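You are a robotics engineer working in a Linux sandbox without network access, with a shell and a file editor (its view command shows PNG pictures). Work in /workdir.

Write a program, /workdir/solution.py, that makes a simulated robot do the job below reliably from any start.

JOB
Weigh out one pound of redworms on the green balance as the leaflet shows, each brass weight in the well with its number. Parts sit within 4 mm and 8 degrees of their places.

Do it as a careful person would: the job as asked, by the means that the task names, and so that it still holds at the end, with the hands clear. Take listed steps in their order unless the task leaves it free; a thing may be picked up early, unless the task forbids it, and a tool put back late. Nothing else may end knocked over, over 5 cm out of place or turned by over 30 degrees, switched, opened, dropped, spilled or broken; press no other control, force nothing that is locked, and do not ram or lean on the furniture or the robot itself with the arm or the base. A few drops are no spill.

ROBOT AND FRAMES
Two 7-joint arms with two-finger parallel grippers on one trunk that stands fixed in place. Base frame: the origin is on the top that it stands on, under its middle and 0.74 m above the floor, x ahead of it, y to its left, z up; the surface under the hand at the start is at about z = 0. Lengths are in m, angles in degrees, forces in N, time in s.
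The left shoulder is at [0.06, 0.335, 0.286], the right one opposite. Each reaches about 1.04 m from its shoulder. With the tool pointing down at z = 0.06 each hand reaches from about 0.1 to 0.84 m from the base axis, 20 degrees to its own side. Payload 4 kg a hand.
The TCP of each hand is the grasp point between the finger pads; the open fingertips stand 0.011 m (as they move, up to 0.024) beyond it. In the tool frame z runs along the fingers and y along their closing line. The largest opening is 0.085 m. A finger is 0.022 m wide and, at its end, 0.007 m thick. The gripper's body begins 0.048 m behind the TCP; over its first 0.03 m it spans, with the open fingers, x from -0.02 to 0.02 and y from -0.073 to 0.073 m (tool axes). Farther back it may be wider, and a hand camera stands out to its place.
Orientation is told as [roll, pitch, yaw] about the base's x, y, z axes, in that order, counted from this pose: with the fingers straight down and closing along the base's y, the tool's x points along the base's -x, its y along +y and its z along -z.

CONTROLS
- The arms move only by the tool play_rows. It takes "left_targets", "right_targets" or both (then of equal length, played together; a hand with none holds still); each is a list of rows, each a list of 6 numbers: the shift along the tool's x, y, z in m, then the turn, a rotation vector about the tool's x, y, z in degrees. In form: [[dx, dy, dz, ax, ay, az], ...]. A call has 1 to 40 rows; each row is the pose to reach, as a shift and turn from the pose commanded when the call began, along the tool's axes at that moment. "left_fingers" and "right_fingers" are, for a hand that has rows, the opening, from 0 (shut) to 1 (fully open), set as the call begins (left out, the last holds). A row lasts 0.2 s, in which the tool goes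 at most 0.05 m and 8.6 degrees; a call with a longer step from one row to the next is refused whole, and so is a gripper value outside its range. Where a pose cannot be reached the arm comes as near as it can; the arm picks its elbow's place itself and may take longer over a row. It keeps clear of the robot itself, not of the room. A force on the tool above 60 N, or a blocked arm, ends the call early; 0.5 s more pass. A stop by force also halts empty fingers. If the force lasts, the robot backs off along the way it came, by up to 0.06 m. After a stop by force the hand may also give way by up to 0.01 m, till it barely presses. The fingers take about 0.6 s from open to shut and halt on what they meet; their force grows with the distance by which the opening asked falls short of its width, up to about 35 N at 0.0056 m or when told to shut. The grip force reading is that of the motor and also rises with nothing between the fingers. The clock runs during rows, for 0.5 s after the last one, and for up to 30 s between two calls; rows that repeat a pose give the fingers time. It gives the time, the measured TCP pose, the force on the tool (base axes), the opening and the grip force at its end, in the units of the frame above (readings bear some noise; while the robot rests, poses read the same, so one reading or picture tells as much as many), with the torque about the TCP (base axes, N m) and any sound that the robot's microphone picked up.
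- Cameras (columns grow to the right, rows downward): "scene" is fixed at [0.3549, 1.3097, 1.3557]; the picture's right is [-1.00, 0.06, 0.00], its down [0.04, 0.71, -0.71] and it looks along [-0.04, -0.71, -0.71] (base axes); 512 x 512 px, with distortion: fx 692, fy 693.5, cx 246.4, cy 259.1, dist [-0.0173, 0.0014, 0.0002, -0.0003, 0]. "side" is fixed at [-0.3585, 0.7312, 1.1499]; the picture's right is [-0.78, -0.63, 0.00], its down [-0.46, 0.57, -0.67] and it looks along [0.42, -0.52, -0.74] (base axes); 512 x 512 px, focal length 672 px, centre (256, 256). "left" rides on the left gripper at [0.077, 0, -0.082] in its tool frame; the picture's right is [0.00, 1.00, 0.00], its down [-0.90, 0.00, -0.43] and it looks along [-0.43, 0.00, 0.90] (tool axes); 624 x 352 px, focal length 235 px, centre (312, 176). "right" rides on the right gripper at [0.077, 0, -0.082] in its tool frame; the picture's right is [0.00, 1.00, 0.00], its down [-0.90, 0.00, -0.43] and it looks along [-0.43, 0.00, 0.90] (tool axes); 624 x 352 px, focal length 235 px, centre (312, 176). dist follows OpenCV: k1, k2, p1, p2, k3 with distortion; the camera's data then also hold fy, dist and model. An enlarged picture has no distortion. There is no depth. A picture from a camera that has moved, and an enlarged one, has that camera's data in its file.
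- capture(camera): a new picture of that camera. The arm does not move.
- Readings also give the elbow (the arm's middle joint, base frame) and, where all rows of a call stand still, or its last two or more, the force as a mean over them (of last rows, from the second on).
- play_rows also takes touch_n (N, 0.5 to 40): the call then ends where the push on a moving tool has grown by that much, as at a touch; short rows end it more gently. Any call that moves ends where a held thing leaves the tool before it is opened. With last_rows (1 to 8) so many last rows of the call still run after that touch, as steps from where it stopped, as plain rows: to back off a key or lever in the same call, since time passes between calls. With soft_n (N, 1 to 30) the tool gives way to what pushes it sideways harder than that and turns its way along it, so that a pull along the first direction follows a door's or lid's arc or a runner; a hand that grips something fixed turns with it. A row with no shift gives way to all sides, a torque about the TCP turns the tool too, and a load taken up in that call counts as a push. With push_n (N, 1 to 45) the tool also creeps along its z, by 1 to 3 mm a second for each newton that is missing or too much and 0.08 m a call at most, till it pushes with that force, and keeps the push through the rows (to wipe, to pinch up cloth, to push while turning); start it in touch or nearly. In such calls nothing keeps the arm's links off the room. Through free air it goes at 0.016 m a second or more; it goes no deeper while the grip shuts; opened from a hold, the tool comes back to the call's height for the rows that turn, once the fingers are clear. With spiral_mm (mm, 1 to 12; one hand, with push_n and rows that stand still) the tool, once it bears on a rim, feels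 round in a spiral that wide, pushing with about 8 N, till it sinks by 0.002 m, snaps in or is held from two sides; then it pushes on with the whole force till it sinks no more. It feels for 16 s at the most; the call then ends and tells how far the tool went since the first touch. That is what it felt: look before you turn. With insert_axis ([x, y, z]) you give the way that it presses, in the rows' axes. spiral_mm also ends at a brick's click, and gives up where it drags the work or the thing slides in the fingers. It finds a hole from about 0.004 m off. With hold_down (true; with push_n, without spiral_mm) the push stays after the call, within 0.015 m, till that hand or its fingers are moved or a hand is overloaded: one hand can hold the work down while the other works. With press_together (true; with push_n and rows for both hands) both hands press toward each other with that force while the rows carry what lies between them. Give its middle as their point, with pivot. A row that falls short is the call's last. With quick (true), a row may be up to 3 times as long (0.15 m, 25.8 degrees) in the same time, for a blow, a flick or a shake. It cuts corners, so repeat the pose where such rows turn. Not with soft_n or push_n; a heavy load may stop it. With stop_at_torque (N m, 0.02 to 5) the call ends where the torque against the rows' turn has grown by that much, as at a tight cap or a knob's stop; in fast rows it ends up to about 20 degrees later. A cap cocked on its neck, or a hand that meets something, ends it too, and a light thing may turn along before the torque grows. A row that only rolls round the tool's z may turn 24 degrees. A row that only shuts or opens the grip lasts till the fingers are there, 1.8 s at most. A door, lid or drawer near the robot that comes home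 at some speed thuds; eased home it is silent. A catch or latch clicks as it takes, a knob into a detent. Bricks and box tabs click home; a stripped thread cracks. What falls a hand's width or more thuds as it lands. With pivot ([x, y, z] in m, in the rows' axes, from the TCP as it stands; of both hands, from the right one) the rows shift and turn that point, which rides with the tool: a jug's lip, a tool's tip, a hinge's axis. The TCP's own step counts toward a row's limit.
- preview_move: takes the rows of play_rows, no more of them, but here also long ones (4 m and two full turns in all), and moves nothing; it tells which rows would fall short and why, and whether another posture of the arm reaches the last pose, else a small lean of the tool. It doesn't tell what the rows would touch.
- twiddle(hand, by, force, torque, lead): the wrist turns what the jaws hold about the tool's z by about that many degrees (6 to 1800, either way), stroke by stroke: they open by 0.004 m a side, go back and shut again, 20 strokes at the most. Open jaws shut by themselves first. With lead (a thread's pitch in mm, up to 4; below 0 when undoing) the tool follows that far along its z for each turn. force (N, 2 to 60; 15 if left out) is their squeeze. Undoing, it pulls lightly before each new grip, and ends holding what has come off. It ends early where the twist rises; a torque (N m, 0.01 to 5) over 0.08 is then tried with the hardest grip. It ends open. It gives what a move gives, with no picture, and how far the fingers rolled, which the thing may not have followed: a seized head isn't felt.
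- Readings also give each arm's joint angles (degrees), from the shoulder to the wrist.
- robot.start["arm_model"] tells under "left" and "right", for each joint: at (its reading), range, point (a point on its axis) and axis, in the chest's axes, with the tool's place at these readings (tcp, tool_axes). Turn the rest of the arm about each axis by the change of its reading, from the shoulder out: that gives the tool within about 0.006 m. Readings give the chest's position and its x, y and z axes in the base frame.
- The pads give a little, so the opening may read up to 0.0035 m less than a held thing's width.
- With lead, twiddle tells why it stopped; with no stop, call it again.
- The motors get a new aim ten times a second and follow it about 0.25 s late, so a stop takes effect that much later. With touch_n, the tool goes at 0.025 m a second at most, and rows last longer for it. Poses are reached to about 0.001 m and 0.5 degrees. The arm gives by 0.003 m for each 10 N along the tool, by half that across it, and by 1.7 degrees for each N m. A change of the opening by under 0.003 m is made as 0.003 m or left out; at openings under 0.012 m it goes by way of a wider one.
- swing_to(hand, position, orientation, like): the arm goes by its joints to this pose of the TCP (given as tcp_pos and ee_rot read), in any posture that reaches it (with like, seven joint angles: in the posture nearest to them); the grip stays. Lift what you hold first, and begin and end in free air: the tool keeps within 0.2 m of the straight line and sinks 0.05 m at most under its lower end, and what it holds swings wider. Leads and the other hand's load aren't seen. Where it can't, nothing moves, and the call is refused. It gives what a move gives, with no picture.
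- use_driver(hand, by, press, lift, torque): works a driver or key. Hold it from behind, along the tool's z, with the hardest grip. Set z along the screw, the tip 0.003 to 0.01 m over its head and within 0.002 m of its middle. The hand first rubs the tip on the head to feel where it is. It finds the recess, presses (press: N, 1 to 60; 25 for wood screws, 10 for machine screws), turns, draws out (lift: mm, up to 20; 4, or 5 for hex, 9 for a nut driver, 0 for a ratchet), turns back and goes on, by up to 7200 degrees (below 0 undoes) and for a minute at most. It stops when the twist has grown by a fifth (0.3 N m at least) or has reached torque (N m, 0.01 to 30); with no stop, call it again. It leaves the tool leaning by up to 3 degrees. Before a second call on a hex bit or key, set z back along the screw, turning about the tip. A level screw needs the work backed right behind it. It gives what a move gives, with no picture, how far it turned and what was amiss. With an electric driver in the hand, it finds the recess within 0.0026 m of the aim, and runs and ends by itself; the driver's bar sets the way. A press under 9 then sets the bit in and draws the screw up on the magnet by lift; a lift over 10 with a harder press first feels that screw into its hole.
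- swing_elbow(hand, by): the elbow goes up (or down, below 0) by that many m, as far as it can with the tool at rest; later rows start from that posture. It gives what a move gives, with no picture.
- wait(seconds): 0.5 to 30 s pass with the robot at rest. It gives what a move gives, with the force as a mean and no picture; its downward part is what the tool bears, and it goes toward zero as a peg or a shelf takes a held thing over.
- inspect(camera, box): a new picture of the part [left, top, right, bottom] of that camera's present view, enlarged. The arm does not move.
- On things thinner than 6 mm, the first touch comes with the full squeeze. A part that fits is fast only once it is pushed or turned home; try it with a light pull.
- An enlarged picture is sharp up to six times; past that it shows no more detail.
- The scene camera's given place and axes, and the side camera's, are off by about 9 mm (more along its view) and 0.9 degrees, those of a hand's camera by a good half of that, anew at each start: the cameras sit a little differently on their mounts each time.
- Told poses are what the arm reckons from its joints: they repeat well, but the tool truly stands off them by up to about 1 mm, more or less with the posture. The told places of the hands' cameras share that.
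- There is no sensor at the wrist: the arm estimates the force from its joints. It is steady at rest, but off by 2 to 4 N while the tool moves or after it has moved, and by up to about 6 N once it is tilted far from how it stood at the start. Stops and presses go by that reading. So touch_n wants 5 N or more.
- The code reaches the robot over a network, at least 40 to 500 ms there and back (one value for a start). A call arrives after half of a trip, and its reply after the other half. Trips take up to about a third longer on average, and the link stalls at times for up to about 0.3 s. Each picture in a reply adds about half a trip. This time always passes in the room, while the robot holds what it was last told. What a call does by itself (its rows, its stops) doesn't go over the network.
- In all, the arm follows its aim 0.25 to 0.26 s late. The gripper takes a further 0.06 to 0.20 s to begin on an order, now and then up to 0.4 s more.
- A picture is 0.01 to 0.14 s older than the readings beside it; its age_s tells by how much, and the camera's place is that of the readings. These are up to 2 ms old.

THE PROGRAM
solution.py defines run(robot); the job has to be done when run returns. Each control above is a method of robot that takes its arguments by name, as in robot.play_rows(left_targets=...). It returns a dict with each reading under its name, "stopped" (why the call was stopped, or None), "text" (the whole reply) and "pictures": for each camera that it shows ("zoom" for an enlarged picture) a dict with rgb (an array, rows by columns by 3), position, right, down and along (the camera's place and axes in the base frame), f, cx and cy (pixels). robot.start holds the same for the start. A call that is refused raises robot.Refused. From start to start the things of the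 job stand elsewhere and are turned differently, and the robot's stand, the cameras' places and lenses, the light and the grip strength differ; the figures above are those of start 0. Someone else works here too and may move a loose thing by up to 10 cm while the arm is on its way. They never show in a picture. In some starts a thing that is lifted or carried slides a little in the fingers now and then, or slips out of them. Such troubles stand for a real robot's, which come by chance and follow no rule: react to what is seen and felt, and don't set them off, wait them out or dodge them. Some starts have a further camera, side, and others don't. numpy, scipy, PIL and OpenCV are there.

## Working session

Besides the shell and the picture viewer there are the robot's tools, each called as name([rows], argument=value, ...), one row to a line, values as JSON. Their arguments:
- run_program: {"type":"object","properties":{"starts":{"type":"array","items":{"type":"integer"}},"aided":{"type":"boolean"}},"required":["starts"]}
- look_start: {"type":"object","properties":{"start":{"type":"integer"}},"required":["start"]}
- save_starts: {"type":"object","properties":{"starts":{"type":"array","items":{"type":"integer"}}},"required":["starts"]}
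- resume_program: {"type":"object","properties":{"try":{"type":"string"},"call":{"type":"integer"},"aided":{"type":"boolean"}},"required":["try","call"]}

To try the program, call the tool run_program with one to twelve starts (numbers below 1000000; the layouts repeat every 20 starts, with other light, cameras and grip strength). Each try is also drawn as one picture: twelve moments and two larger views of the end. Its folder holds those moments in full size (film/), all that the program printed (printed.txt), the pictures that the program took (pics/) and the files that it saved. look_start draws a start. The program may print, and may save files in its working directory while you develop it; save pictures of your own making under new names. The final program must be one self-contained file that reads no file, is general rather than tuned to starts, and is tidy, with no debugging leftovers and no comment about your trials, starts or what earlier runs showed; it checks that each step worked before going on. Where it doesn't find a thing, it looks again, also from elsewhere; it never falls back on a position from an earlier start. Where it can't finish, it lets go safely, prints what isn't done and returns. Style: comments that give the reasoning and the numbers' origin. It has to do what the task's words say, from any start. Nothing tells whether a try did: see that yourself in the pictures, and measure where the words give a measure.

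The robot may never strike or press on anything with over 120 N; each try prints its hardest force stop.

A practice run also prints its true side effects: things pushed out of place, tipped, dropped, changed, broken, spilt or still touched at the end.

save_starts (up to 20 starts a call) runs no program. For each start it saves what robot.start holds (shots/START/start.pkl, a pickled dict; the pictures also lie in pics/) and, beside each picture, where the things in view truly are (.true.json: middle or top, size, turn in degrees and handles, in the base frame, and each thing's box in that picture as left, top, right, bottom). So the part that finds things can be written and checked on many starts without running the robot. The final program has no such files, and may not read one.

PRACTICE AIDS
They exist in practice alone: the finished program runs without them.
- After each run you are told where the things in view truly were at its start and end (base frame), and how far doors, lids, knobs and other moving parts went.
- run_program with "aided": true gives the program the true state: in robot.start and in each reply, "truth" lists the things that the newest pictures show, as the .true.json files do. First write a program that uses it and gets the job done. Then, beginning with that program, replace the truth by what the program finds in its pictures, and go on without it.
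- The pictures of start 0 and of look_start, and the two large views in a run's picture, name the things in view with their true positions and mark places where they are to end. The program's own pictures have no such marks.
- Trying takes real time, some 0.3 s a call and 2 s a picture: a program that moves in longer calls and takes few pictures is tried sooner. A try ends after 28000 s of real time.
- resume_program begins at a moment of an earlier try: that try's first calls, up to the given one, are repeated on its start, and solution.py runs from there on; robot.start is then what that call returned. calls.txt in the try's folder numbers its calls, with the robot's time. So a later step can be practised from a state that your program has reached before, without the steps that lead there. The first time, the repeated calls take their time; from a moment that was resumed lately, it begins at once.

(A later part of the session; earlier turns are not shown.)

```bash
cd /workdir; sort -k2 -n /tmp/memlog.txt | tail -2; grep -h rss runs/013_start4[15]/diag.txt | head -14; for s in 41 45; do echo == $s; grep -v "rows\|refit ok\|rss" runs/013_start$s/diag.txt | cut -c1-230 | awk 'NR>12' | head -120; done
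```

```text
07:40 1745 2239
06:51 1758 2225
[104  375.6s] rss MB 201
[201  655.9s] rss MB 201
[302 1039.6s] rss MB 201
[405 1468.8s] rss MB 201
[501 1832.5s] rss MB 201
[604 2234.9s] rss MB 201
[103  360.6s] rss MB 201
[203  640.3s] rss MB 201
[302 1044.4s] rss MB 201
[404 1419.8s] rss MB 201
[500 1743.7s] rss MB 201
[600 2067.0s] rss MB 204
== 41
[ 93  339.5s] identify 0.80 8 oz weig at(171.2,362.6,30.1) tilt 0.5 yaw -0.0 views [91, 93] | err(0.2,-0.4,-0.9) true tilt 0 yaw -52.0
[ 97  353.5s] identify 0.81 2 oz weig at(498.0,347.5,24.0) tilt 0.1 yaw -0.0 views [95, 97] | err(-0.0,-0.5,-0.0) true tilt 0 yaw 169.0
[101  366.1s] identify 0.82 2 oz weig at(236.0,420.5,23.9) tilt 0.2 yaw -0.0 views [99, 101] | err(0.0,-0.5,-0.1) true tilt 0 yaw 32.0
[101  366.1s] FIRST LOOK missing [] cal ['(-3.0,0.3,4.5)', '(1.8,4.4,1.6)']
[101  366.1s] PLAN (2s) left black wei at(369.8,415.1,40.2) tilt 0.2 yaw -104.8 cost 0.60 hold lean 0 z 60 w 14 open 28 final True goal(438.9,1.4,77.0)
[111  392.9s] gauge 0.86 black wei at(369.8,414.3,125.2) tilt 0.4 yaw -104.6 slid (0.5,-0.4,0.7) [ 0.3 -0.  -0. ] lag (0.9,-0.3,0.2)  | err(-0.2,-0.7,0.2) true tilt 0 yaw -105.0
[115  399.9s] gauge 0.88 black wei at(438.6,-0.1,188.4) tilt 0.4 yaw 177.5 slid (0.4,-0.1,-0.2) [-0.1 -0.2  0.2] lag (0.3,-0.9,-0.5)  | err(-0.4,-1.1,0.4) true tilt 0 yaw 177.0
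[117  403.8s] gauge 0.90 black wei at(439.2,0.7,123.1) tilt 0.0 yaw 177.5 slid (0.1,0.0,0.0) [ 0.  -0.1  0. ] lag (0.2,-0.7,-0.1)  | err(0.2,-0.3,1.1) true tilt 0 yaw 178.0
[119  406.4s] gauge 0.91 black wei at(439.5,0.4,104.6) tilt 0.0 yaw 177.5 slid (-0.0,-0.0,-0.0) [-0.  0.  0.] lag (-0.5,-0.9,-0.4)  | err(0.5,-0.6,0.6) true tilt 0 yaw 178.0
[126  422.9s] PLAN (2s) right white cup at(443.4,-271.3,40.1) tilt 0.1 yaw 63.4 cost 0.62 hold lean 0 z 60 w 14 open 28 final True goal(269.1,8.0,77.7)
[136  446.9s] gauge 0.89 white cup at(443.8,-269.6,126.1) tilt 0.3 yaw 63.4 slid (0.4,0.3,-0.4) [ 0.  -0.   0.3] lag (-0.8,1.0,0.5)  | err(-0.2,0.4,1.1) true tilt 0 yaw -117.0
[140  453.7s] gauge 0.85 white cup at(268.9,10.1,191.8) tilt 0.2 yaw 87.5 slid (-0.0,0.1,0.1) [0.  0.2 0. ] lag (-0.8,0.8,0.3)  | err(-0.1,0.1,0.8) true tilt 0 yaw -93.0
[142  457.6s] gauge 0.86 white cup at(269.8,8.3,125.6) tilt 0.1 yaw 87.4 slid (-0.0,0.1,0.1) [ 0.2 -0.1  0. ] lag (-0.0,0.4,0.5)  | err(-0.2,0.3,0.6) true tilt 0 yaw -93.0
[144  460.5s] gauge 0.86 white cup at(269.8,9.9,105.0) tilt 0.1 yaw 87.5 slid (-0.0,-0.0,-0.0) [ 0.  -0.3  0. ] lag (-0.6,0.2,0.7)  | err(0.8,0.9,1.0) true tilt 0 yaw -93.0
[151  476.8s] PLAN (3s) left 2 oz weig at(498.0,347.5,23.7) tilt 0.0 yaw -0.0 cost 0.45 hold lean 0 z 42 w 16 open 30 final True goal(409.0,35.4,89.2)
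[158  494.1s] gauge 0.79 2 oz weig at(499.2,347.5,110.5) tilt 1.0 yaw -0.8 slid (1.2,-0.8,-1.2) [-0.8 -0.5  0.5] lag (-0.6,-0.9,0.2)  | err(0.2,-0.5,1.5) true tilt 0 yaw 168.0
[161  500.5s] gauge 0.80 2 oz weig at(408.3,35.0,184.0) tilt 0.4 yaw -47.2 slid (-0.1,-0.0,0.1) [ 0.1  0.4 -0. ] lag (-0.5,-0.7,0.2)  | err(0.3,-1.0,1.0) true tilt 1 yaw 121.0
[162  502.9s] DROP 2 oz weig at(341.5,25.8,183.9) tilt 0.4 yaw -47.5 local (14.4,-19.0,0.0)
[164  506.4s] SETBACK the 2 oz weight slipped out of the fingers ['2 oz weight'] @ ['carry_out', 'put', 'lower', 'set_fingers', 'read']
[177  568.5s] identify 0.51 2 oz weig at(360.3,22.1,69.5) tilt 65.6 yaw 21.6 views [175, 177] | err(-0.7,6.1,10.5) true tilt 105 yaw 13.0
[179  580.6s] identify 0.82 2 oz weig at(361.2,15.7,59.9) tilt 105.2 yaw -179.6 views [175, 177, 179] | err(0.2,-0.3,0.9) true tilt 105 yaw 13.0
[179  580.6s] PLAN (8s) left 2 oz weig at(236.1,420.5,23.7) tilt 0.0 yaw -0.0 cost 0.85 hold lean 15 z 42 w 16 open 30 final True goal(409.0,35.4,89.2)
[187  611.1s] gauge 0.87 2 oz weig at(250.9,430.1,107.7) tilt 1.4 yaw -1.3 slid (0.5,-0.7,-0.6) [-1.  -0.9  1.6] lag (0.5,-0.5,0.4)  | err(-0.1,0.1,0.7) true tilt 1 yaw 32.0
[190  617.2s] gauge 0.81 2 oz weig at(408.2,34.7,183.4) tilt 0.7 yaw -62.0 slid (-0.2,0.1,0.3) [ 0.6  0.3 -0.8] lag (-0.0,-0.8,-0.3)  | err(0.2,-0.3,1.4) true tilt 1 yaw -29.0
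[191  619.7s] DROP 2 oz weig at(345.1,35.7,183.7) tilt 0.8 yaw -61.9 local (10.9,-29.1,0.0)
[193  623.3s] SETBACK the 2 oz weight slipped out of the fingers ['2 oz weight'] @ ['carry_out', 'put', 'lower', 'set_fingers', 'read']
[205  664.6s] identify 0.82 2 oz weig at(391.6,129.4,10.1) tilt 99.8 yaw 77.8 views [203, 205] | err(-0.4,-0.6,0.1) true tilt 100 yaw -6.0
[205  664.6s] PLAN (45s) left 8 oz weig at(171.4,362.5,30.4) tilt 0.0 yaw -0.0 cost 2.30 hold lean 30 z 58 w 16 open 30 final True goal(470.1,-31.4,89.2)
[212  710.3s] gauge 0.86 8 oz weig at(204.6,372.4,107.4) tilt 1.3 yaw -0.4 slid (0.2,-0.3,0.0) [-0.3  0.1  1.1] lag (0.5,-0.4,0.3)  | err(0.6,0.4,0.4) true tilt 1 yaw -52.0
[215  717.6s] gauge 0.86 8 oz weig at(470.7,-30.8,190.7) tilt 1.0 yaw 42.7 slid (0.1,0.0,-0.4) [ 0.   0.9 -0.1] lag (-0.3,-0.1,-0.1)  | err(0.7,0.2,0.7) true tilt 0 yaw -9.0
[218  722.4s] gauge 0.87 8 oz weig at(469.0,-32.7,124.5) tilt 0.2 yaw 41.7 slid (0.0,0.0,-0.0) [-0.   0.3  0.4] lag (0.4,-0.6,-0.4)  | err(0.0,0.3,0.5) true tilt 1 yaw -9.0
[221  725.7s] gauge 0.83 8 oz weig at(468.8,-32.0,111.2) tilt 0.2 yaw 41.6 slid (-0.2,0.0,0.2) [-0.  -0.2  0.1] lag (0.9,-0.6,0.7)  | err(-0.2,0.0,0.2) true tilt 1 yaw -9.0
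[226  733.3s] PLAN (40s) left 4 oz weig at(103.3,241.5,17.9) tilt 0.0 yaw 0.0 cost 2.30 hold lean 30 z 50 w 16 open 30 final True goal(404.4,-29.2,89.0)
[235  782.8s] gauge 0.86 4 oz weig at(120.6,212.3,94.8) tilt 0.2 yaw -0.1 slid (0.1,-0.5,-0.0) [-0.1 -1.6  0.3] lag (-0.2,-0.8,0.5)  | err(0.6,-0.7,0.8) true tilt 1 yaw -177.0
[239  791.0s] gauge 0.84 4 oz weig at(404.4,-29.7,187.2) tilt 1.1 yaw -63.6 slid (0.1,-0.1,-0.1) [-0.2  0.9  1. ] lag (-0.2,0.2,0.3)  | err(0.4,-1.7,0.2) true tilt 1 yaw 120.0
[242  795.4s] gauge 0.86 4 oz weig at(404.3,-29.7,120.4) tilt 0.1 yaw -63.2 slid (-0.0,-0.0,0.0) [-0.1 -0.4  0.2] lag (-0.4,-0.4,0.1)  | err(0.3,-1.7,0.4) true tilt 0 yaw 121.0
[245  798.6s] gauge 0.81 4 oz weig at(405.6,-30.2,107.4) tilt 0.9 yaw -63.2 slid (0.2,0.1,-0.1) [-0.2  0.8  0.6] lag (0.2,0.6,1.3)  | err(0.6,-1.2,0.4) true tilt 0 yaw 122.0
[253  844.3s] PLAN (55s) left 2 oz weig at(391.6,129.4,10.2) tilt 99.8 yaw -109.0 cost 8.25 hold lean 105 z 4 w 22 open 36 final False goal(435.3,160.3,12.4)
[261  891.0s] gauge 0.81 2 oz weig at(394.7,134.7,95.6) tilt 100.9 yaw -111.1 slid (0.4,-0.6,0.2) [ 0.1 -1.   1. ] lag (-0.3,0.2,-0.3)  | err(0.7,-0.3,0.6) true tilt 100 yaw -7.0
[266  906.9s] gauge 0.79 2 oz weig at(440.3,173.5,89.9) tilt 100.2 yaw 69.0 slid (-0.3,0.0,0.3) [ 0.   0.7 -0.5] lag (0.1,-0.5,0.1)  | err(-0.7,-0.5,-0.1) true tilt 100 yaw 173.0
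[271  918.8s] PLAN (26s) left 2 oz weig at(439.3,173.7,10.1) tilt 100.7 yaw 69.9 cost 5.58 hold lean 45 z 35 w 16 open 30 final False goal(440.0,274.0,9.0)
[281  975.7s] gauge 0.74 2 oz weig at(460.3,227.8,66.2) tilt 100.4 yaw 75.1 slid (1.0,-0.5,-0.9) [0.2 0.9 1. ] lag (0.8,0.3,-0.5)  | err(0.3,-0.2,0.2) true tilt 100 yaw 173.0
[286  992.5s] gauge 0.84 2 oz weig at(440.9,274.9,104.0) tilt 0.5 yaw 59.8 slid (0.6,-0.0,-1.1) [ 0.1 -0.5  0.1] lag (-0.0,-0.4,0.0)  | err(0.9,1.9,1.0) true tilt 1 yaw -84.0
[291 1004.3s] PLAN (11s) left 2 oz weig at(439.0,271.7,23.7) tilt 0.0 yaw 60.2 cost 0.47 hold lean 0 z 42 w 16 open 30 final True goal(408.5,34.8,89.0)
[299 1033.4s] gauge 0.79 2 oz weig at(439.2,271.7,109.6) tilt 0.2 yaw 61.9 slid (0.7,-0.4,-0.3) [ 0.3 -0.4 -1.6] lag (-0.0,-1.2,0.3)  | err(0.2,-0.3,0.6) true tilt 1 yaw -84.0
[302 1039.6s] gauge 0.74 2 oz weig at(407.5,34.3,183.4) tilt 1.6 yaw 26.5 slid (-0.6,-0.0,0.7) [-0.3  1.4  0.5] lag (0.3,-0.8,0.4)  | err(-0.5,0.3,0.4) true tilt 1 yaw -118.0
[305 1045.3s] gauge 0.78 2 oz weig at(409.0,34.4,118.9) tilt 2.0 yaw 27.1 slid (1.1,-0.1,-1.4) [ 0.  -2.1 -0. ] lag (0.3,-0.9,-0.1)  | err(-0.0,-0.6,1.9) true tilt 1 yaw -118.0
[308 1049.8s] gauge 0.82 2 oz weig at(407.2,35.0,103.4) tilt 2.2 yaw 26.7 slid (-1.5,-0.1,1.2) [ 0.7 -2.3  0.5] lag (-0.4,-1.0,1.0)  | err(-0.8,-0.0,-0.6) true tilt 0 yaw -118.0
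[317 1080.8s] PLAN (20s) None
[325 1128.4s] gauge 0.89 white cup at(269.6,8.2,195.8) tilt 0.3 yaw 87.5 slid (0.4,-0.5,0.4) [0.5 0.2 0.1] lag (-0.0,-0.3,-0.0)  | err(0.6,-0.8,0.8) true tilt 0 yaw -92.0
[328 1134.7s] gauge 0.91 white cup at(399.4,413.4,119.8) tilt 0.2 yaw 149.9 slid (0.1,-0.0,0.0) [-0.1 -0.1  0. ] lag (0.0,-0.9,-0.2)  | err(0.4,-0.6,0.8) true tilt 0 yaw -30.0
[334 1158.9s] PLAN (3s) left white cup at(399.8,414.2,40.2) tilt 0.2 yaw 149.9 cost 0.62 hold lean 0 z 60 w 14 open 28 final True goal(269.4,9.2,80.5)
[344 1213.6s] gauge 0.91 white cup at(400.3,414.0,125.4) tilt 0.3 yaw 149.8 slid (-0.6,-0.5,0.0) [ 0.1 -0.   0.4] lag (-0.6,-0.9,-0.4)  | err(0.3,-0.0,0.4) true tilt 0 yaw -30.0
[347 1220.0s] gauge 0.89 white cup at(268.9,7.8,191.8) tilt 0.3 yaw 87.5 slid (-0.0,-0.0,-0.0) [0.1 0.1 0. ] lag (-0.4,-0.5,-0.3)  | err(-0.1,-1.2,0.8) true tilt 0 yaw -92.0
[349 1224.0s] gauge 0.88 white cup at(269.5,9.1,126.1) tilt 0.3 yaw 87.9 slid (-0.0,0.0,0.0) [0.1 0.  0. ] lag (0.3,-0.8,-0.2)  | err(0.5,-0.9,1.1) true tilt 0 yaw -92.0
[351 1227.0s] gauge 0.88 white cup at(270.0,7.2,106.8) tilt 0.3 yaw 87.5 slid (-0.0,-0.0,-0.0) [ 0.2 -0.2  0. ] lag (-0.4,-0.2,1.8)  | err(-0.0,-0.8,0.8) true tilt 0 yaw -93.0
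[359 1256.9s] PLAN (22s) None
[367 1304.2s] gauge 0.89 white cup at(270.7,7.4,196.2) tilt 0.4 yaw 87.5 slid (0.1,-0.5,-0.1) [ 0.5 -0.3  0. ] lag (-0.2,0.1,0.2)  | err(-0.3,-0.6,1.2) true tilt 0 yaw -93.0
[370 1310.5s] gauge 0.90 white cup at(399.5,413.6,119.9) tilt 0.2 yaw 149.9 slid (0.1,-0.0,-0.0) [-0.  -0.1  0. ] lag (0.3,-0.6,-0.2)  | err(0.5,-0.4,0.9) true tilt 1 yaw -30.0
[376 1335.7s] PLAN (2s) left white cup at(400.8,413.5,40.2) tilt 0.3 yaw 150.0 cost 0.62 hold lean 0 z 60 w 14 open 28 final True goal(269.5,8.1,81.0)
[387 1389.0s] gauge 0.90 white cup at(400.9,413.4,125.6) tilt 0.3 yaw 150.0 slid (0.2,-0.5,-0.2) [ 0.2  0.2 -0.4] lag (0.0,-0.9,0.1)  | err(-0.1,-0.6,0.6) true tilt 0 yaw -30.0
[390 1395.2s] gauge 0.90 white cup at(268.7,7.7,191.4) tilt 0.3 yaw 87.9 slid (-0.1,0.1,-0.0) [0.1 0.1 0. ] lag (-0.6,-0.4,-0.6)  | err(-0.3,-0.3,0.4) true tilt 1 yaw -92.0
[392 1399.1s] gauge 0.90 white cup at(269.5,8.7,126.1) tilt 0.3 yaw 87.5 slid (-0.0,-0.1,-0.0) [-0.1  0.1 -0. ] lag (-0.2,-0.8,-0.3)  | err(0.5,-0.3,0.1) true tilt 0 yaw -93.0
[394 1402.0s] gauge 0.89 white cup at(270.0,7.2,107.3) tilt 0.2 yaw 87.5 slid (0.0,-0.0,-0.0) [ 0.2 -0.4 -0. ] lag (-0.7,-0.1,2.2)  | err(0.0,-0.8,0.3) true tilt 0 yaw -93.0
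[402 1433.1s] PLAN (25s) None
[410 1480.4s] gauge 0.89 white cup at(270.5,7.2,196.8) tilt 0.4 yaw 87.5 slid (0.1,-0.5,-0.1) [ 0.  -0.3  0.1] lag (-0.2,0.1,0.5)  | err(0.5,-0.8,0.8) true tilt 0 yaw -93.0
[413 1486.9s] gauge 0.90 white cup at(399.2,413.7,119.9) tilt 0.2 yaw 149.9 slid (0.1,-0.0,0.0) [-0.  -0.1  0. ] lag (0.4,-0.7,-0.1)  | err(0.2,-0.3,0.9) true tilt 0 yaw -30.0
[419 1514.5s] PLAN (2s) left white cup at(400.0,413.3,40.3) tilt 0.3 yaw 150.0 cost 0.62 hold lean 0 z 60 w 14 open 28 final True goal(269.5,8.1,80.9)
[430 1568.5s] gauge 0.90 white cup at(400.5,413.1,125.3) tilt 0.5 yaw 149.9 slid (-0.1,-0.3,0.0) [0.1 0.2 0. ] lag (-0.4,-0.3,-0.4)  | err(0.5,-0.9,0.3) true tilt 0 yaw -30.0
[434 1575.7s] gauge 0.90 white cup at(269.6,7.8,191.0) tilt 0.3 yaw 88.0 slid (-0.1,-0.1,-0.0) [-0.   0.1  0. ] lag (-0.2,0.0,-0.7)  | err(-0.4,-0.2,0.0) true tilt 1 yaw -92.0
[436 1579.6s] gauge 0.88 white cup at(269.1,7.8,126.1) tilt 0.3 yaw 87.5 slid (-0.0,-0.0,-0.0) [ 0.  0. -0.] lag (-0.4,-0.4,-0.3)  | err(0.1,-1.2,1.1) true tilt 0 yaw -93.0
[438 1582.6s] gauge 0.90 white cup at(270.0,8.0,107.0) tilt 0.3 yaw 87.5 slid (0.0,-0.1,-0.0) [0.3 0.3 0. ] lag (-0.3,-0.1,1.8)  | err(0.0,-1.0,1.0) true tilt 0 yaw -92.0
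[446 1613.2s] PLAN (23s) None
[454 1659.8s] gauge 0.90 white cup at(270.6,7.7,196.6) tilt 0.5 yaw 87.5 slid (0.2,-0.5,0.6) [ 0.3 -0.   0.1] lag (-0.4,0.0,0.7)  | err(0.6,-1.3,0.6) true tilt 0 yaw -93.0
[457 1666.1s] gauge 0.92 white cup at(399.3,413.2,120.0) tilt 0.2 yaw 149.8 slid (0.0,-0.0,0.0) [-0.1 -0.1  0. ] lag (-0.2,-1.2,-0.0)  | err(0.3,0.2,1.0) true tilt 0 yaw -30.0
[463 1690.0s] PLAN (1s) left white cup at(400.7,414.0,40.2) tilt 0.2 yaw 150.3 cost 0.62 hold lean 0 z 60 w 14 open 28 final True goal(269.6,8.0,80.7)
[474 1737.8s] gauge 0.90 white cup at(401.4,414.2,125.4) tilt 0.3 yaw 150.2 slid (-0.1,-0.5,-0.4) [ 0.2 -0.1  0.2] lag (-0.4,-0.9,-0.4)  | err(0.4,-0.8,0.4) true tilt 0 yaw -30.0
[478 1745.0s] gauge 0.90 white cup at(268.7,7.7,191.4) tilt 0.2 yaw 87.6 slid (-0.0,0.0,-0.0) [ 0.   0.1 -0. ] lag (-0.5,-0.3,-0.6)  | err(-0.3,-0.3,0.4) true tilt 0 yaw -92.0
[480 1749.0s] gauge 0.88 white cup at(269.1,8.4,126.4) tilt 0.2 yaw 87.6 slid (-0.0,0.0,0.0) [0.1 0.  0. ] lag (-0.1,-0.5,-0.0)  | err(0.1,-0.6,0.4) true tilt 0 yaw -92.0
[482 1751.8s] gauge 0.88 white cup at(270.0,7.4,107.4) tilt 0.3 yaw 87.5 slid (0.1,-0.0,-0.0) [-0.1  0.2  0.1] lag (-0.6,0.2,2.6)  | err(0.0,-0.6,0.4) true tilt 0 yaw -92.0
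[490 1779.1s] PLAN (18s) None
[498 1826.3s] gauge 0.90 white cup at(270.2,7.7,196.5) tilt 0.3 yaw 87.5 slid (-0.1,-0.5,0.4) [ 0.3 -0.4  0.1] lag (-0.3,-0.2,0.3)  | err(0.2,-0.3,0.5) true tilt 0 yaw -93.0
[501 1832.5s] gauge 0.91 white cup at(399.6,413.3,119.4) tilt 0.1 yaw 150.0 slid (0.0,0.0,0.1) [-0.1 -0.1  0. ] lag (-0.2,-0.8,-0.5)  | err(0.6,-0.7,0.4) true tilt 0 yaw -30.0
[507 1856.2s] PLAN (1s) left white cup at(399.8,414.1,40.2) tilt 0.3 yaw 150.0 cost 0.62 hold lean 0 z 60 w 14 open 28 final True goal(269.3,8.1,80.9)
[518 1903.0s] gauge 0.92 white cup at(400.3,414.5,125.6) tilt 0.5 yaw 149.9 slid (-0.5,-0.4,0.2) [ 0.3  0.3 -0.3] lag (-0.1,-0.7,-0.1)  | err(0.3,-0.5,0.6) true tilt 0 yaw -30.0
[522 1910.2s] gauge 0.90 white cup at(269.2,7.8,191.6) tilt 0.3 yaw 88.0 slid (-0.1,-0.1,-0.1) [-0.1  0.2 -0. ] lag (-0.4,-0.4,-0.3)  | err(0.2,-0.2,0.6) true tilt 1 yaw -92.0
[524 1914.1s] gauge 0.88 white cup at(269.8,8.3,125.8) tilt 0.2 yaw 87.5 slid (0.0,-0.0,-0.0) [0. 0. 0.] lag (0.0,-0.5,-0.4)  | err(-0.2,-0.7,0.8) true tilt 0 yaw -93.0
[526 1917.0s] gauge 0.90 white cup at(269.9,7.2,107.8) tilt 0.2 yaw 87.5 slid (0.0,-0.1,-0.1) [ 0.2  0.1 -0.1] lag (-0.7,-0.2,2.5)  | err(-0.1,-0.8,0.8) true tilt 0 yaw -93.0
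[534 1944.8s] PLAN (20s) None
[542 1991.6s] gauge 0.91 white cup at(270.6,7.6,196.2) tilt 0.4 yaw 87.5 slid (-0.5,-0.6,0.5) [ 0.2 -0.3  0. ] lag (0.0,-0.2,0.1)  | err(-0.4,-0.4,0.2) true tilt 0 yaw -92.0
[545 1997.9s] gauge 0.91 white cup at(399.1,413.4,119.8) tilt 0.2 yaw 149.8 slid (0.1,0.1,0.0) [-0.  -0.1  0. ] lag (0.3,-0.9,-0.2)  | err(0.1,-0.6,0.8) true tilt 0 yaw -30.0
[551 2022.5s] PLAN (2s) left white cup at(400.9,413.5,40.2) tilt 0.3 yaw 150.3 cost 0.62 hold lean 0 z 60 w 14 open 28 final True goal(269.7,8.0,80.9)
[562 2073.3s] gauge 0.91 white cup at(401.5,413.3,125.7) tilt 0.4 yaw 150.4 slid (0.1,-0.5,0.1) [ 0.4  0.2 -0.1] lag (-0.5,-1.0,0.0)  | err(0.5,-0.7,0.7) true tilt 0 yaw -30.0
[565 2079.4s] gauge 0.90 white cup at(269.2,7.7,192.0) tilt 0.3 yaw 87.7 slid (-0.1,-0.0,-0.0) [0.  0.1 0. ] lag (-0.5,-0.1,0.1)  | err(0.2,-0.3,1.0) true tilt 0 yaw -92.0
< truncated lines 111-153 >
...t(250.5,642.8,30.5) tilt 0.6 yaw -0.0 views [194, 196] | err(0.5,-1.2,-0.5) true tilt 0 yaw -56.0
[196  614.2s] PLAN (11s) left 8 oz weig at(250.7,642.9,30.4) tilt 0.0 yaw -0.0 cost 0.52 hold lean 0 z 57 w 16 open 30 final True goal(296.5,179.5,90.2)
[203  640.3s] gauge 0.84 8 oz weig at(251.0,641.6,111.0) tilt 0.7 yaw -0.2 slid (0.6,-0.3,3.9) [-0.7 -0.5  0.6] lag (0.3,-0.9,0.1)  | err(1.0,-1.4,0.0) true tilt 0 yaw -55.0
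[207  648.8s] gauge 0.79 8 oz weig at(296.2,178.4,192.0) tilt 0.3 yaw -97.3 slid (-0.1,0.1,0.3) [0.  0.4 0. ] lag (-0.3,-0.9,0.7)  | err(-0.8,-0.6,1.0) true tilt 0 yaw -152.0
[210  652.9s] gauge 0.83 8 oz weig at(294.8,178.8,125.0) tilt 0.6 yaw -97.7 slid (0.4,0.1,-0.5) [ 0.1 -0.8 -0.1] lag (0.5,-0.6,0.5)  | err(-0.2,-0.2,1.0) true tilt 0 yaw -152.0
[213  655.5s] gauge 0.79 8 oz weig at(295.9,177.9,111.5) tilt 1.0 yaw -97.8 slid (-0.1,-0.0,-0.3) [ 0.1 -1.   0.1] lag (-0.9,-0.6,1.9)  | err(-0.1,-0.1,1.5) true tilt 0 yaw -152.0
[218  662.6s] PLAN (22s) left 4 oz weig at(258.3,578.3,26.8) tilt 0.0 yaw 0.0 cost 0.51 hold lean 0 z 50 w 16 open 30 final True goal(354.2,203.1,89.2)
[226  703.2s] gauge 0.81 4 oz weig at(258.3,578.0,112.9) tilt 0.2 yaw 0.5 slid (0.1,-0.4,-0.2) [ 0.3 -0.5  0. ] lag (-0.1,-0.8,0.3)  | err(0.3,-1.0,0.9) true tilt 0 yaw 135.0
[230  710.1s] gauge 0.74 4 oz weig at(354.1,201.7,186.9) tilt 0.7 yaw -68.7 slid (-0.2,0.1,0.2) [0.6 0.5 1.2] lag (-0.3,-1.3,0.1)  | err(-0.9,-0.3,-0.1) true tilt 0 yaw 67.0
[231  713.5s] DROP 4 oz weig at(412.7,169.5,186.8) tilt 0.8 yaw -68.8 local (-13.9,-23.1,0.0)
[233  716.9s] SETBACK the 4 oz weight slipped out of the fingers ['4 oz weight'] @ ['carry_out', 'put', 'lower', 'set_fingers', 'read']
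[247  776.6s] identify 0.87 4 oz weig at(478.5,64.0,14.1) tilt 90.5 yaw 102.6 views [244, 247] | err(-0.5,-1.0,0.1) true tilt 91 yaw -146.0
[247  776.6s] PLAN (33s) left 2 oz weig at(104.0,427.0,14.7) tilt 0.0 yaw -0.0 cost 2.22 hold lean 30 z 39 w 16 open 30 final True goal(378.6,144.0,89.3)
[257  826.6s] gauge 0.84 2 oz weig at(121.2,457.8,90.9) tilt 0.7 yaw 0.3 slid (-0.5,-0.4,0.2) [ 0.3  1.1 -0.1] lag (0.1,-0.3,-0.0)  | err(0.2,-0.2,0.9) true tilt 0 yaw -35.0
[261  833.9s] gauge 0.83 2 oz weig at(378.9,144.0,183.9) tilt 0.3 yaw 7.3 slid (0.1,0.0,-0.1) [-0.1  0.   0.2] lag (-0.1,-0.2,-0.1)  | err(-0.1,-0.0,0.9) true tilt 1 yaw -28.0
[264  837.7s] gauge 0.79 2 oz weig at(378.5,143.7,117.6) tilt 0.4 yaw 6.8 slid (-0.1,0.0,0.1) [-0.2  0.2  0.5] lag (0.4,-0.6,-0.2)  | err(-0.5,-1.3,0.6) true tilt 1 yaw -28.0
[267  840.1s] gauge 0.72 2 oz weig at(378.9,143.3,103.9) tilt 1.3 yaw 7.8 slid (-0.0,0.2,0.2) [-0.8 -0.9 -0.1] lag (0.9,-0.9,0.5)  | err(-0.1,-0.7,-0.1) true tilt 1 yaw -28.0
[273  883.5s] PLAN (59s) None
[277  919.8s] refit BAD 0.27 cup of re at(493.0,35.0,42.6) tilt 0.0 yaw -0.0 moved(0.5,-6.7,0.2) 0.7deg views [277] | err(-5.0,14.0,1.6) true tilt 0 yaw -59.0
[277  919.8s] SETBACK the cup of redworms is no longer where it was ['cup of redworms'] @ ['make_room', '<genexpr>', 'set_aside', 'carry_out', 'take', 'approach', 'locate']
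[288  956.8s] identify 0.90 cup of re at(498.4,20.2,43.6) tilt 0.2 yaw 0.0 views [286, 288] | err(0.4,-0.8,2.6) true tilt 0 yaw -59.0
[291  993.3s] PLAN (60s) left 4 oz weig at(478.5,64.0,14.0) tilt 90.5 yaw -55.5 cost 8.66 hold lean 90 z 10 w 28 open 42 final False goal(409.9,554.7,22.9)
[302 1044.4s] gauge 0.81 4 oz weig at(493.1,74.5,97.1) tilt 91.3 yaw -76.3 slid (-0.2,-0.4,0.4) [ 0.2 -0.5 -0.5] lag (0.2,-0.6,0.3)  | err(0.1,-0.5,0.1) true tilt 91 yaw -146.0
[306 1051.2s] gauge 0.84 4 oz weig at(419.7,539.8,102.9) tilt 91.7 yaw -73.2 slid (-0.1,-0.1,0.3) [ 0.  -0.2  0.1] lag (-0.1,-0.5,0.6)  | err(-0.3,-0.2,0.9) true tilt 91 yaw -146.0
[311 1061.7s] PLAN (31s) left 4 oz weig at(418.5,538.6,22.8) tilt 90.4 yaw -55.1 cost 4.24 hold lean 45 z 46 w 16 open 30 final True goal(354.0,203.2,89.2)
[320 1107.8s] gauge 0.79 4 oz weig at(445.9,495.9,87.9) tilt 90.3 yaw -127.9 slid (-0.4,-0.5,0.3) [0.4 0.4 0.9] lag (-0.5,-0.4,1.3)  | err(-0.1,-0.1,0.9) true tilt 90 yaw -147.0
[324 1117.6s] gauge 0.70 4 oz weig at(353.7,203.2,187.5) tilt 2.5 yaw 66.3 slid (0.1,-0.0,0.1) [ 0.9 -0.5  2.4] lag (-0.3,-0.4,0.4)  | err(-0.3,0.2,-0.5) true tilt 0 yaw -155.0
[327 1122.3s] gauge 0.68 4 oz weig at(354.4,203.9,121.4) tilt 0.6 yaw 66.7 slid (0.4,0.3,-0.7) [-0.6  0.1 -0.1] lag (-0.1,0.1,-0.1)  | err(-0.6,0.9,0.4) true tilt 2 yaw -155.0
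[330 1125.6s] gauge 0.66 4 oz weig at(354.5,203.8,107.5) tilt 0.7 yaw 66.7 slid (0.1,-0.2,-0.3) [-0.1 -0.7  1. ] lag (-0.5,-0.1,0.8)  | err(0.5,0.8,0.5) true tilt 2 yaw -154.0
[336 1155.7s] PLAN (31s) None
[343 1199.4s] gauge 0.85 white cup at(494.5,226.5,196.2) tilt 0.3 yaw -67.6 slid (0.6,-0.1,0.2) [ 0.1 -0.1 -0.4] lag (-0.7,-0.6,0.4)  | err(-0.5,-0.5,0.2) true tilt 0 yaw -67.0
[345 1203.7s] STOPPED swing_to stopped (left hand): the held thing left the tool; the commanded pose is now the measured one
[345 1203.7s] SETBACK the white cup holder slipped out of the fingers ['white cup holder'] @ ['make_room', 'set_aside', 'carry_out', 'put', 'go', 'swing', 'read']
[357 1237.6s] identify 0.95 white cup at(438.9,518.6,40.5) tilt 0.2 yaw 60.1 views [355, 357] | err(-0.1,-0.4,0.5) true tilt 0 yaw -30.0
[357 1237.6s] PLAN (1s) left white cup at(438.9,518.6,40.1) tilt 0.2 yaw 60.1 cost 0.44 hold lean 0 z 60 w 14 open 28 final True goal(495.4,227.6,81.1)
[366 1257.6s] gauge 0.90 white cup at(438.8,517.6,126.4) tilt 0.4 yaw 60.0 slid (-0.3,-0.1,0.2) [0.  0.4 0.1] lag (-0.4,-0.7,0.8)  | err(-0.2,-0.4,0.4) true tilt 0 yaw -30.0
[369 1262.0s] gauge 0.88 white cup at(494.2,225.4,191.9) tilt 0.1 yaw 22.3 slid (-0.0,-0.0,-0.1) [-0.   0.2  0. ] lag (-0.5,-0.3,0.2)  | err(0.2,-0.6,0.9) true tilt 0 yaw -68.0
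[371 1265.5s] gauge 0.88 white cup at(494.6,226.1,125.1) tilt 0.2 yaw 22.8 slid (-0.0,-0.0,0.0) [-0.   0.1 -0. ] lag (-0.4,-0.1,-0.4)  | err(-0.4,0.1,1.1) true tilt 0 yaw -67.0
[373 1267.9s] gauge 0.86 white cup at(494.1,225.4,108.2) tilt 0.1 yaw 22.4 slid (0.0,-0.0,-0.0) [ 0.1 -0.1 -0. ] lag (-0.7,-0.5,3.0)  | err(0.1,-0.6,0.2) true tilt 0 yaw -68.0
[379 1295.0s] PLAN (31s) None
[386 1338.9s] gauge 0.84 white cup at(493.7,225.1,196.0) tilt 0.1 yaw 22.3 slid (0.6,-0.2,0.2) [ 0.3  0.3 -0.3] lag (-0.7,-0.5,0.1)  | err(-0.3,-0.9,1.0) true tilt 0 yaw -68.0
[389 1343.2s] gauge 0.85 white cup at(439.8,519.9,119.7) tilt 0.5 yaw 60.0 slid (0.0,-0.1,0.1) [-0.1 -0.1  0. ] lag (0.0,-0.2,-0.2)  | err(-0.2,-0.1,0.7) true tilt 0 yaw -30.0
[395 1370.4s] PLAN (2s) left white cup at(439.9,519.3,40.1) tilt 0.1 yaw 60.0 cost 0.53 hold lean 0 z 60 w 14 open 28 final True goal(494.4,225.9,80.7)
[404 1419.8s] gauge 0.86 white cup at(440.5,519.4,126.1) tilt 0.1 yaw 60.0 slid (0.3,-0.3,-0.3) [0.2 0.1 0. ] lag (-0.5,-0.4,0.6)  | err(0.5,-0.6,0.1) true tilt 0 yaw -30.0
[407 1424.0s] gauge 0.84 white cup at(493.8,225.6,187.9) tilt 0.4 yaw 22.4 slid (0.1,0.1,4.0) [0.  0.3 0. ] lag (-0.3,-0.5,0.5)  | err(-0.2,-0.4,0.9) true tilt 0 yaw -68.0
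[409 1425.3s] gauge 0.84 white cup at(494.0,224.9,191.7) tilt 0.2 yaw 22.5 slid (0.0,0.0,-0.0) [-0.  -0.1 -0. ] lag (-1.1,-0.6,0.3)  | err(-0.0,-1.1,0.7) true tilt 0 yaw -67.0
[411 1428.9s] gauge 0.87 white cup at(494.3,226.7,125.5) tilt 0.2 yaw 22.5 slid (0.0,-0.0,-0.0) [-0.1  0.1  0. ] lag (-0.7,-0.3,0.3)  | err(0.3,-0.3,0.5) true tilt 0 yaw -67.0
[413 1431.3s] gauge 0.88 white cup at(494.7,226.2,107.3) tilt 0.1 yaw 22.5 slid (-0.1,0.0,0.0) [ 0.  -0.2  0. ] lag (-0.7,0.1,2.8)  | err(-0.3,-0.8,0.3) true tilt 0 yaw -67.0
[419 1463.4s] PLAN (40s) None
[426 1507.1s] gauge 0.84 white cup at(494.1,226.7,196.3) tilt 0.2 yaw 22.4 slid (0.1,-0.1,0.0) [ 0.2  0.  -0.3] lag (0.2,-0.7,0.5)  | err(0.1,-0.3,0.3) true tilt 0 yaw -67.0
[429 1511.5s] gauge 0.86 white cup at(440.0,518.9,120.0) tilt 0.3 yaw 59.9 slid (0.1,-0.1,0.1) [-0.1 -0.1 -0. ] lag (-0.6,-1.2,0.1)  | err(-0.0,-1.1,1.0) true tilt 0 yaw -30.0
[430 1513.9s] SETBACK the white cup holder slipped out of the fingers ['white cup holder'] @ ['make_room', 'set_aside', 'carry_out', 'put', 'move', 'read']
[442 1550.7s] identify 0.96 white cup at(440.2,520.3,40.4) tilt 0.1 yaw 60.0 views [440, 442] | err(0.2,-0.7,0.4) true tilt 0 yaw -30.0
[442 1550.7s] PLAN (2s) left white cup at(440.2,520.3,40.1) tilt 0.1 yaw 60.0 cost 0.49 hold lean 0 z 60 w 14 open 28 final True goal(494.2,226.1,80.4)
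[446 1563.3s] refit BAD 0.08 white cup at(440.2,520.3,40.1) tilt 0.1 yaw 60.0 moved(-0.8,-1.8,0.2) 0.5deg views [446] | err(51.2,8.3,0.1) true tilt 0 yaw -30.0
[446 1563.3s] SETBACK the white cup holder is no longer where it was ['white cup holder'] @ ['carry_out', 'take', 'approach', 'locate']
[457 1602.9s] identify 0.95 white cup at(345.8,504.4,40.7) tilt 0.0 yaw 60.5 views [455, 457] | err(-0.2,-0.6,0.7) true tilt 0 yaw -30.0
[457 1602.9s] PLAN (2s) left white cup at(345.8,504.4,40.0) tilt 0.0 yaw 60.5 cost 0.51 hold lean 0 z 60 w 14 open 28 final True goal(493.9,225.7,80.6)
[466 1625.9s] gauge 0.87 white cup at(345.8,504.1,125.6) tilt 0.2 yaw 60.4 slid (0.2,-0.3,0.5) [-0.1 -0.2  0.3] lag (0.4,-0.6,0.7)  | err(-0.2,-0.9,0.6) true tilt 0 yaw -30.0
[469 1630.4s] gauge 0.86 white cup at(494.3,224.9,189.1) tilt 0.2 yaw 21.9 slid (-0.0,0.0,2.8) [ 0.2 -0.1  0.7] lag (0.0,-0.9,0.4)  | err(-0.7,-1.1,1.1) true tilt 0 yaw -68.0
[471 1633.7s] gauge 0.87 white cup at(493.5,225.9,125.3) tilt 0.1 yaw 22.4 slid (0.0,-0.0,-0.0) [-0. -0.  0.] lag (0.5,-0.7,0.2)  | err(-0.5,-1.1,0.3) true tilt 0 yaw -68.0
[473 1636.2s] gauge 0.87 white cup at(494.7,226.1,107.2) tilt 0.2 yaw 22.4 slid (0.0,-0.0,-0.0) [ 0. -0. -0.] lag (-0.4,-0.8,2.6)  | err(-0.3,-0.9,0.2) true tilt 0 yaw -68.0
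[479 1665.1s] PLAN (30s) None
[486 1709.0s] gauge 0.86 white cup at(495.1,226.9,196.1) tilt 0.2 yaw 22.4 slid (0.3,-0.1,0.1) [-0.   0.2  0. ] lag (-0.1,-0.2,0.0)  | err(0.1,-0.1,0.1) true tilt 0 yaw -68.0
[489 1713.2s] gauge 0.86 white cup at(439.9,519.0,120.1) tilt 0.2 yaw 60.1 slid (0.0,-0.1,0.0) [-0.1 -0.  -0. ] lag (-0.4,-0.9,0.1)  | err(-0.1,-1.0,0.1) true tilt 0 yaw -30.0
[490 1715.2s] SETBACK the white cup holder slipped out of the fingers ['white cup holder'] @ ['make_room', 'set_aside', 'carry_out', 'put', 'move', 'read']
[502 1750.5s] identify 0.96 white cup at(442.5,522.7,40.4) tilt 0.1 yaw 60.2 views [500, 502] | err(0.5,-0.3,0.4) true tilt 0 yaw -30.0
[502 1750.5s] PLAN (1s) left white cup at(442.5,522.7,40.1) tilt 0.1 yaw 60.2 cost 0.50 hold lean 0 z 60 w 14 open 28 final True goal(494.0,225.8,80.5)
[511 1771.8s] gauge 0.84 white cup at(443.0,522.9,126.3) tilt 0.1 yaw 60.2 slid (0.1,-0.4,0.2) [-0.3 -0.3 -0.2] lag (-0.3,-0.4,0.7)  | err(-0.0,-1.1,0.3) true tilt 0 yaw -30.0
[514 1775.9s] gauge 0.86 white cup at(494.4,224.8,191.0) tilt 0.1 yaw 22.8 slid (-0.0,0.0,-0.2) [-0.1  0.  -0. ] lag (-0.2,-1.0,-0.0)  | err(-0.6,-0.2,1.0) true tilt 0 yaw -67.0
[515 1779.8s] SETBACK something is in the way of the white cup holder ['green balance'] @ ['carry_out', 'put', 'lower', 'lower']
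[536 1829.6s] identify 0.97 white cup at(440.8,520.1,40.5) tilt 0.1 yaw 64.3 views [534, 536] | err(-0.2,-0.9,0.5) true tilt 0 yaw -26.0
[540 1844.2s] identify 0.87 black wei at(336.4,161.3,104.2) tilt 0.2 yaw 22.3 views [538, 540] | err(-0.6,-0.7,0.2) true tilt 0 yaw 22.0
[540 1844.2s] refit BAD 0.35 2 oz weig at(319.1,119.5,103.9) tilt 0.0 yaw 22.3 moved(1.3,-1.4,-2.5) 1.4deg views [538, 540] | err(-59.9,-25.5,-0.1) true tilt 0 yaw -28.0
[544 1870.5s] identify 0.85 green bal at(412.9,191.9,69.6) tilt 0.0 yaw 22.5 views [542, 544] | err(-3.1,-2.1,0.6) true tilt 0 yaw 22.0
[544 1870.5s] PLAN (1s) left white cup at(440.8,520.1,40.1) tilt 0.1 yaw 64.3 cost 0.49 hold lean 0 z 60 w 14 open 28 final True goal(494.2,225.6,80.0)
[553 1891.2s] gauge 0.91 white cup at(441.0,520.0,125.9) tilt 0.2 yaw 64.3 slid (0.4,-0.4,-0.2) [ 0.1 -0.2 -0.1] lag (0.1,-0.6,0.2)  | err(0.0,-1.0,0.9) true tilt 0 yaw -26.0
[556 1895.5s] gauge 0.92 white cup at(494.9,225.3,191.8) tilt 0.1 yaw 22.5 slid (0.0,0.1,-0.2) [ 0.   0.1 -0. ] lag (0.0,-0.8,0.3)  | err(-0.1,-0.7,0.8) true tilt 0 yaw -68.0
[558 1898.9s] gauge 0.91 white cup at(494.1,225.6,124.9) tilt 0.1 yaw 22.5 slid (-0.0,0.0,-0.0) [0. 0. 0.] lag (0.1,-0.8,-0.2)  | err(0.1,-0.4,0.9) true tilt 0 yaw -68.0
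[560 1901.3s] gauge 0.90 white cup at(494.2,225.7,108.0) tilt 0.2 yaw 22.5 slid (-0.0,0.0,-0.0) [-0.1 -0.3  0. ] lag (0.1,-1.0,3.0)  | err(0.2,-0.3,1.0) true tilt 0 yaw -68.0
[566 1931.9s] PLAN (28s) None
[573 1975.2s] gauge 0.84 white cup at(494.7,225.9,196.1) tilt 0.1 yaw 22.5 slid (0.5,-0.2,-0.2) [ 0.3  0.  -0. ] lag (-0.3,-0.5,0.0)  | err(-0.3,-0.1,1.1) true tilt 0 yaw -67.0
[576 1979.6s] gauge 0.87 white cup at(439.6,519.2,112.9) tilt 0.3 yaw 60.0 slid (0.1,-0.0,6.6) [-0.1 -0.2 -0.1] lag (-0.0,-0.9,-0.5)  | err(-0.4,-0.8,0.9) true tilt 0 yaw -30.0
[580 1983.6s] gauge 0.86 white cup at(419.4,539.0,120.0) tilt 0.0 yaw 59.9 slid (-0.1,0.0,0.0) [ 0. -0. -0.] lag (-0.1,-1.1,0.0)  | err(0.4,-1.0,1.0) true tilt 0 yaw -30.0
[586 2010.3s] PLAN (2s) left white cup at(420.5,540.4,40.1) tilt 0.1 yaw 60.2 cost 0.53 hold lean 0 z 60 w 14 open 28 final True goal(494.1,225.7,80.3)
[595 2059.0s] gauge 0.86 white cup at(420.6,540.5,125.5) tilt 0.1 yaw 60.2 slid (0.0,-0.2,1.2) [-0.1 -0.3  0.2] lag (-0.2,-0.4,0.6)  | err(-0.4,-0.5,0.5) true tilt 0 yaw -30.0
[598 2063.5s] gauge 0.85 white cup at(493.6,225.1,191.9) tilt 0.3 yaw 22.7 slid (-0.0,0.0,-0.0) [0.  0.1 0. ] lag (-0.4,-0.5,0.2)  | err(-0.4,-0.9,0.9) true tilt 0 yaw -67.0
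[600 2067.0s] gauge 0.87 white cup at(494.4,225.6,125.0) tilt 0.1 yaw 22.2 slid (0.0,-0.0,-0.1) [-0.   0.1 -0. ] lag (-0.7,-0.4,-0.4)  | err(-0.6,-0.4,1.0) true tilt 0 yaw -68.0
[602 2069.4s] gauge 0.87 white cup at(494.4,225.9,107.6) tilt 0.1 yaw 22.2 slid (0.0,-0.0,0.0) [-0.1  0.1  0. ] lag (-0.7,0.0,2.4)  | err(-0.6,-0.1,0.6) true tilt 0 yaw -68.0
[608 2095.4s] PLAN (27s) None
[615 2139.2s] gauge 0.84 white cup at(494.0,225.9,196.6) tilt 0.1 yaw 22.2 slid (0.9,-0.2,-0.1) [ 0.2 -0.3  0. ] lag (0.0,-0.8,0.6)  | err(-0.0,-0.1,0.6) true tilt 0 yaw -68.0
[618 2143.5s] gauge 0.84 white cup at(439.9,519.6,119.9) tilt 0.2 yaw 60.0 slid (0.1,-0.1,0.1) [-0.1 -0.1 -0. ] lag (-0.0,-0.5,-0.1)  | err(-0.1,-0.4,0.9) true tilt 0 yaw -30.0
[624 2168.1s] PLAN (1s) left white cup at(440.0,519.7,40.1) tilt 0.1 yaw 60.0 cost 0.53 hold lean 0 z 60 w 14 open 28 final True goal(494.1,225.7,80.6)
[633 2214.8s] gauge 0.86 white cup at(440.2,520.5,125.7) tilt 0.1 yaw 60.0 slid (-0.0,-0.2,-0.3) [-0.1  0.  -0. ] lag (-0.0,-0.2,-0.1)  | err(0.2,-0.5,0.7) true tilt 0 yaw -30.0
[636 2219.0s] gauge 0.85 white cup at(494.5,225.0,191.2) tilt 0.0 yaw 22.6 slid (0.0,-0.0,-0.0) [ 0.   0.1 -0. ] lag (-0.9,-0.1,-0.3)  | err(-0.5,-1.0,0.2) true tilt 0 yaw -67.0
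[638 2222.6s] gauge 0.88 white cup at(493.6,226.8,125.5) tilt 0.1 yaw 22.6 slid (0.0,-0.0,-0.0) [-0.  0. -0.] lag (0.3,-0.3,-0.3)  | err(-0.4,-0.2,0.5) true tilt 0 yaw -67.0
[640 2225.0s] gauge 0.89 white cup at(494.6,225.3,107.8) tilt 0.1 yaw 22.5 slid (-0.0,-0.0,0.0) [0.  0.1 0.1] lag (-0.2,-0.2,2.7)  | err(-0.4,-0.7,0.8) true tilt 0 yaw -67.0
[646 2251.3s] PLAN (27s) None
```

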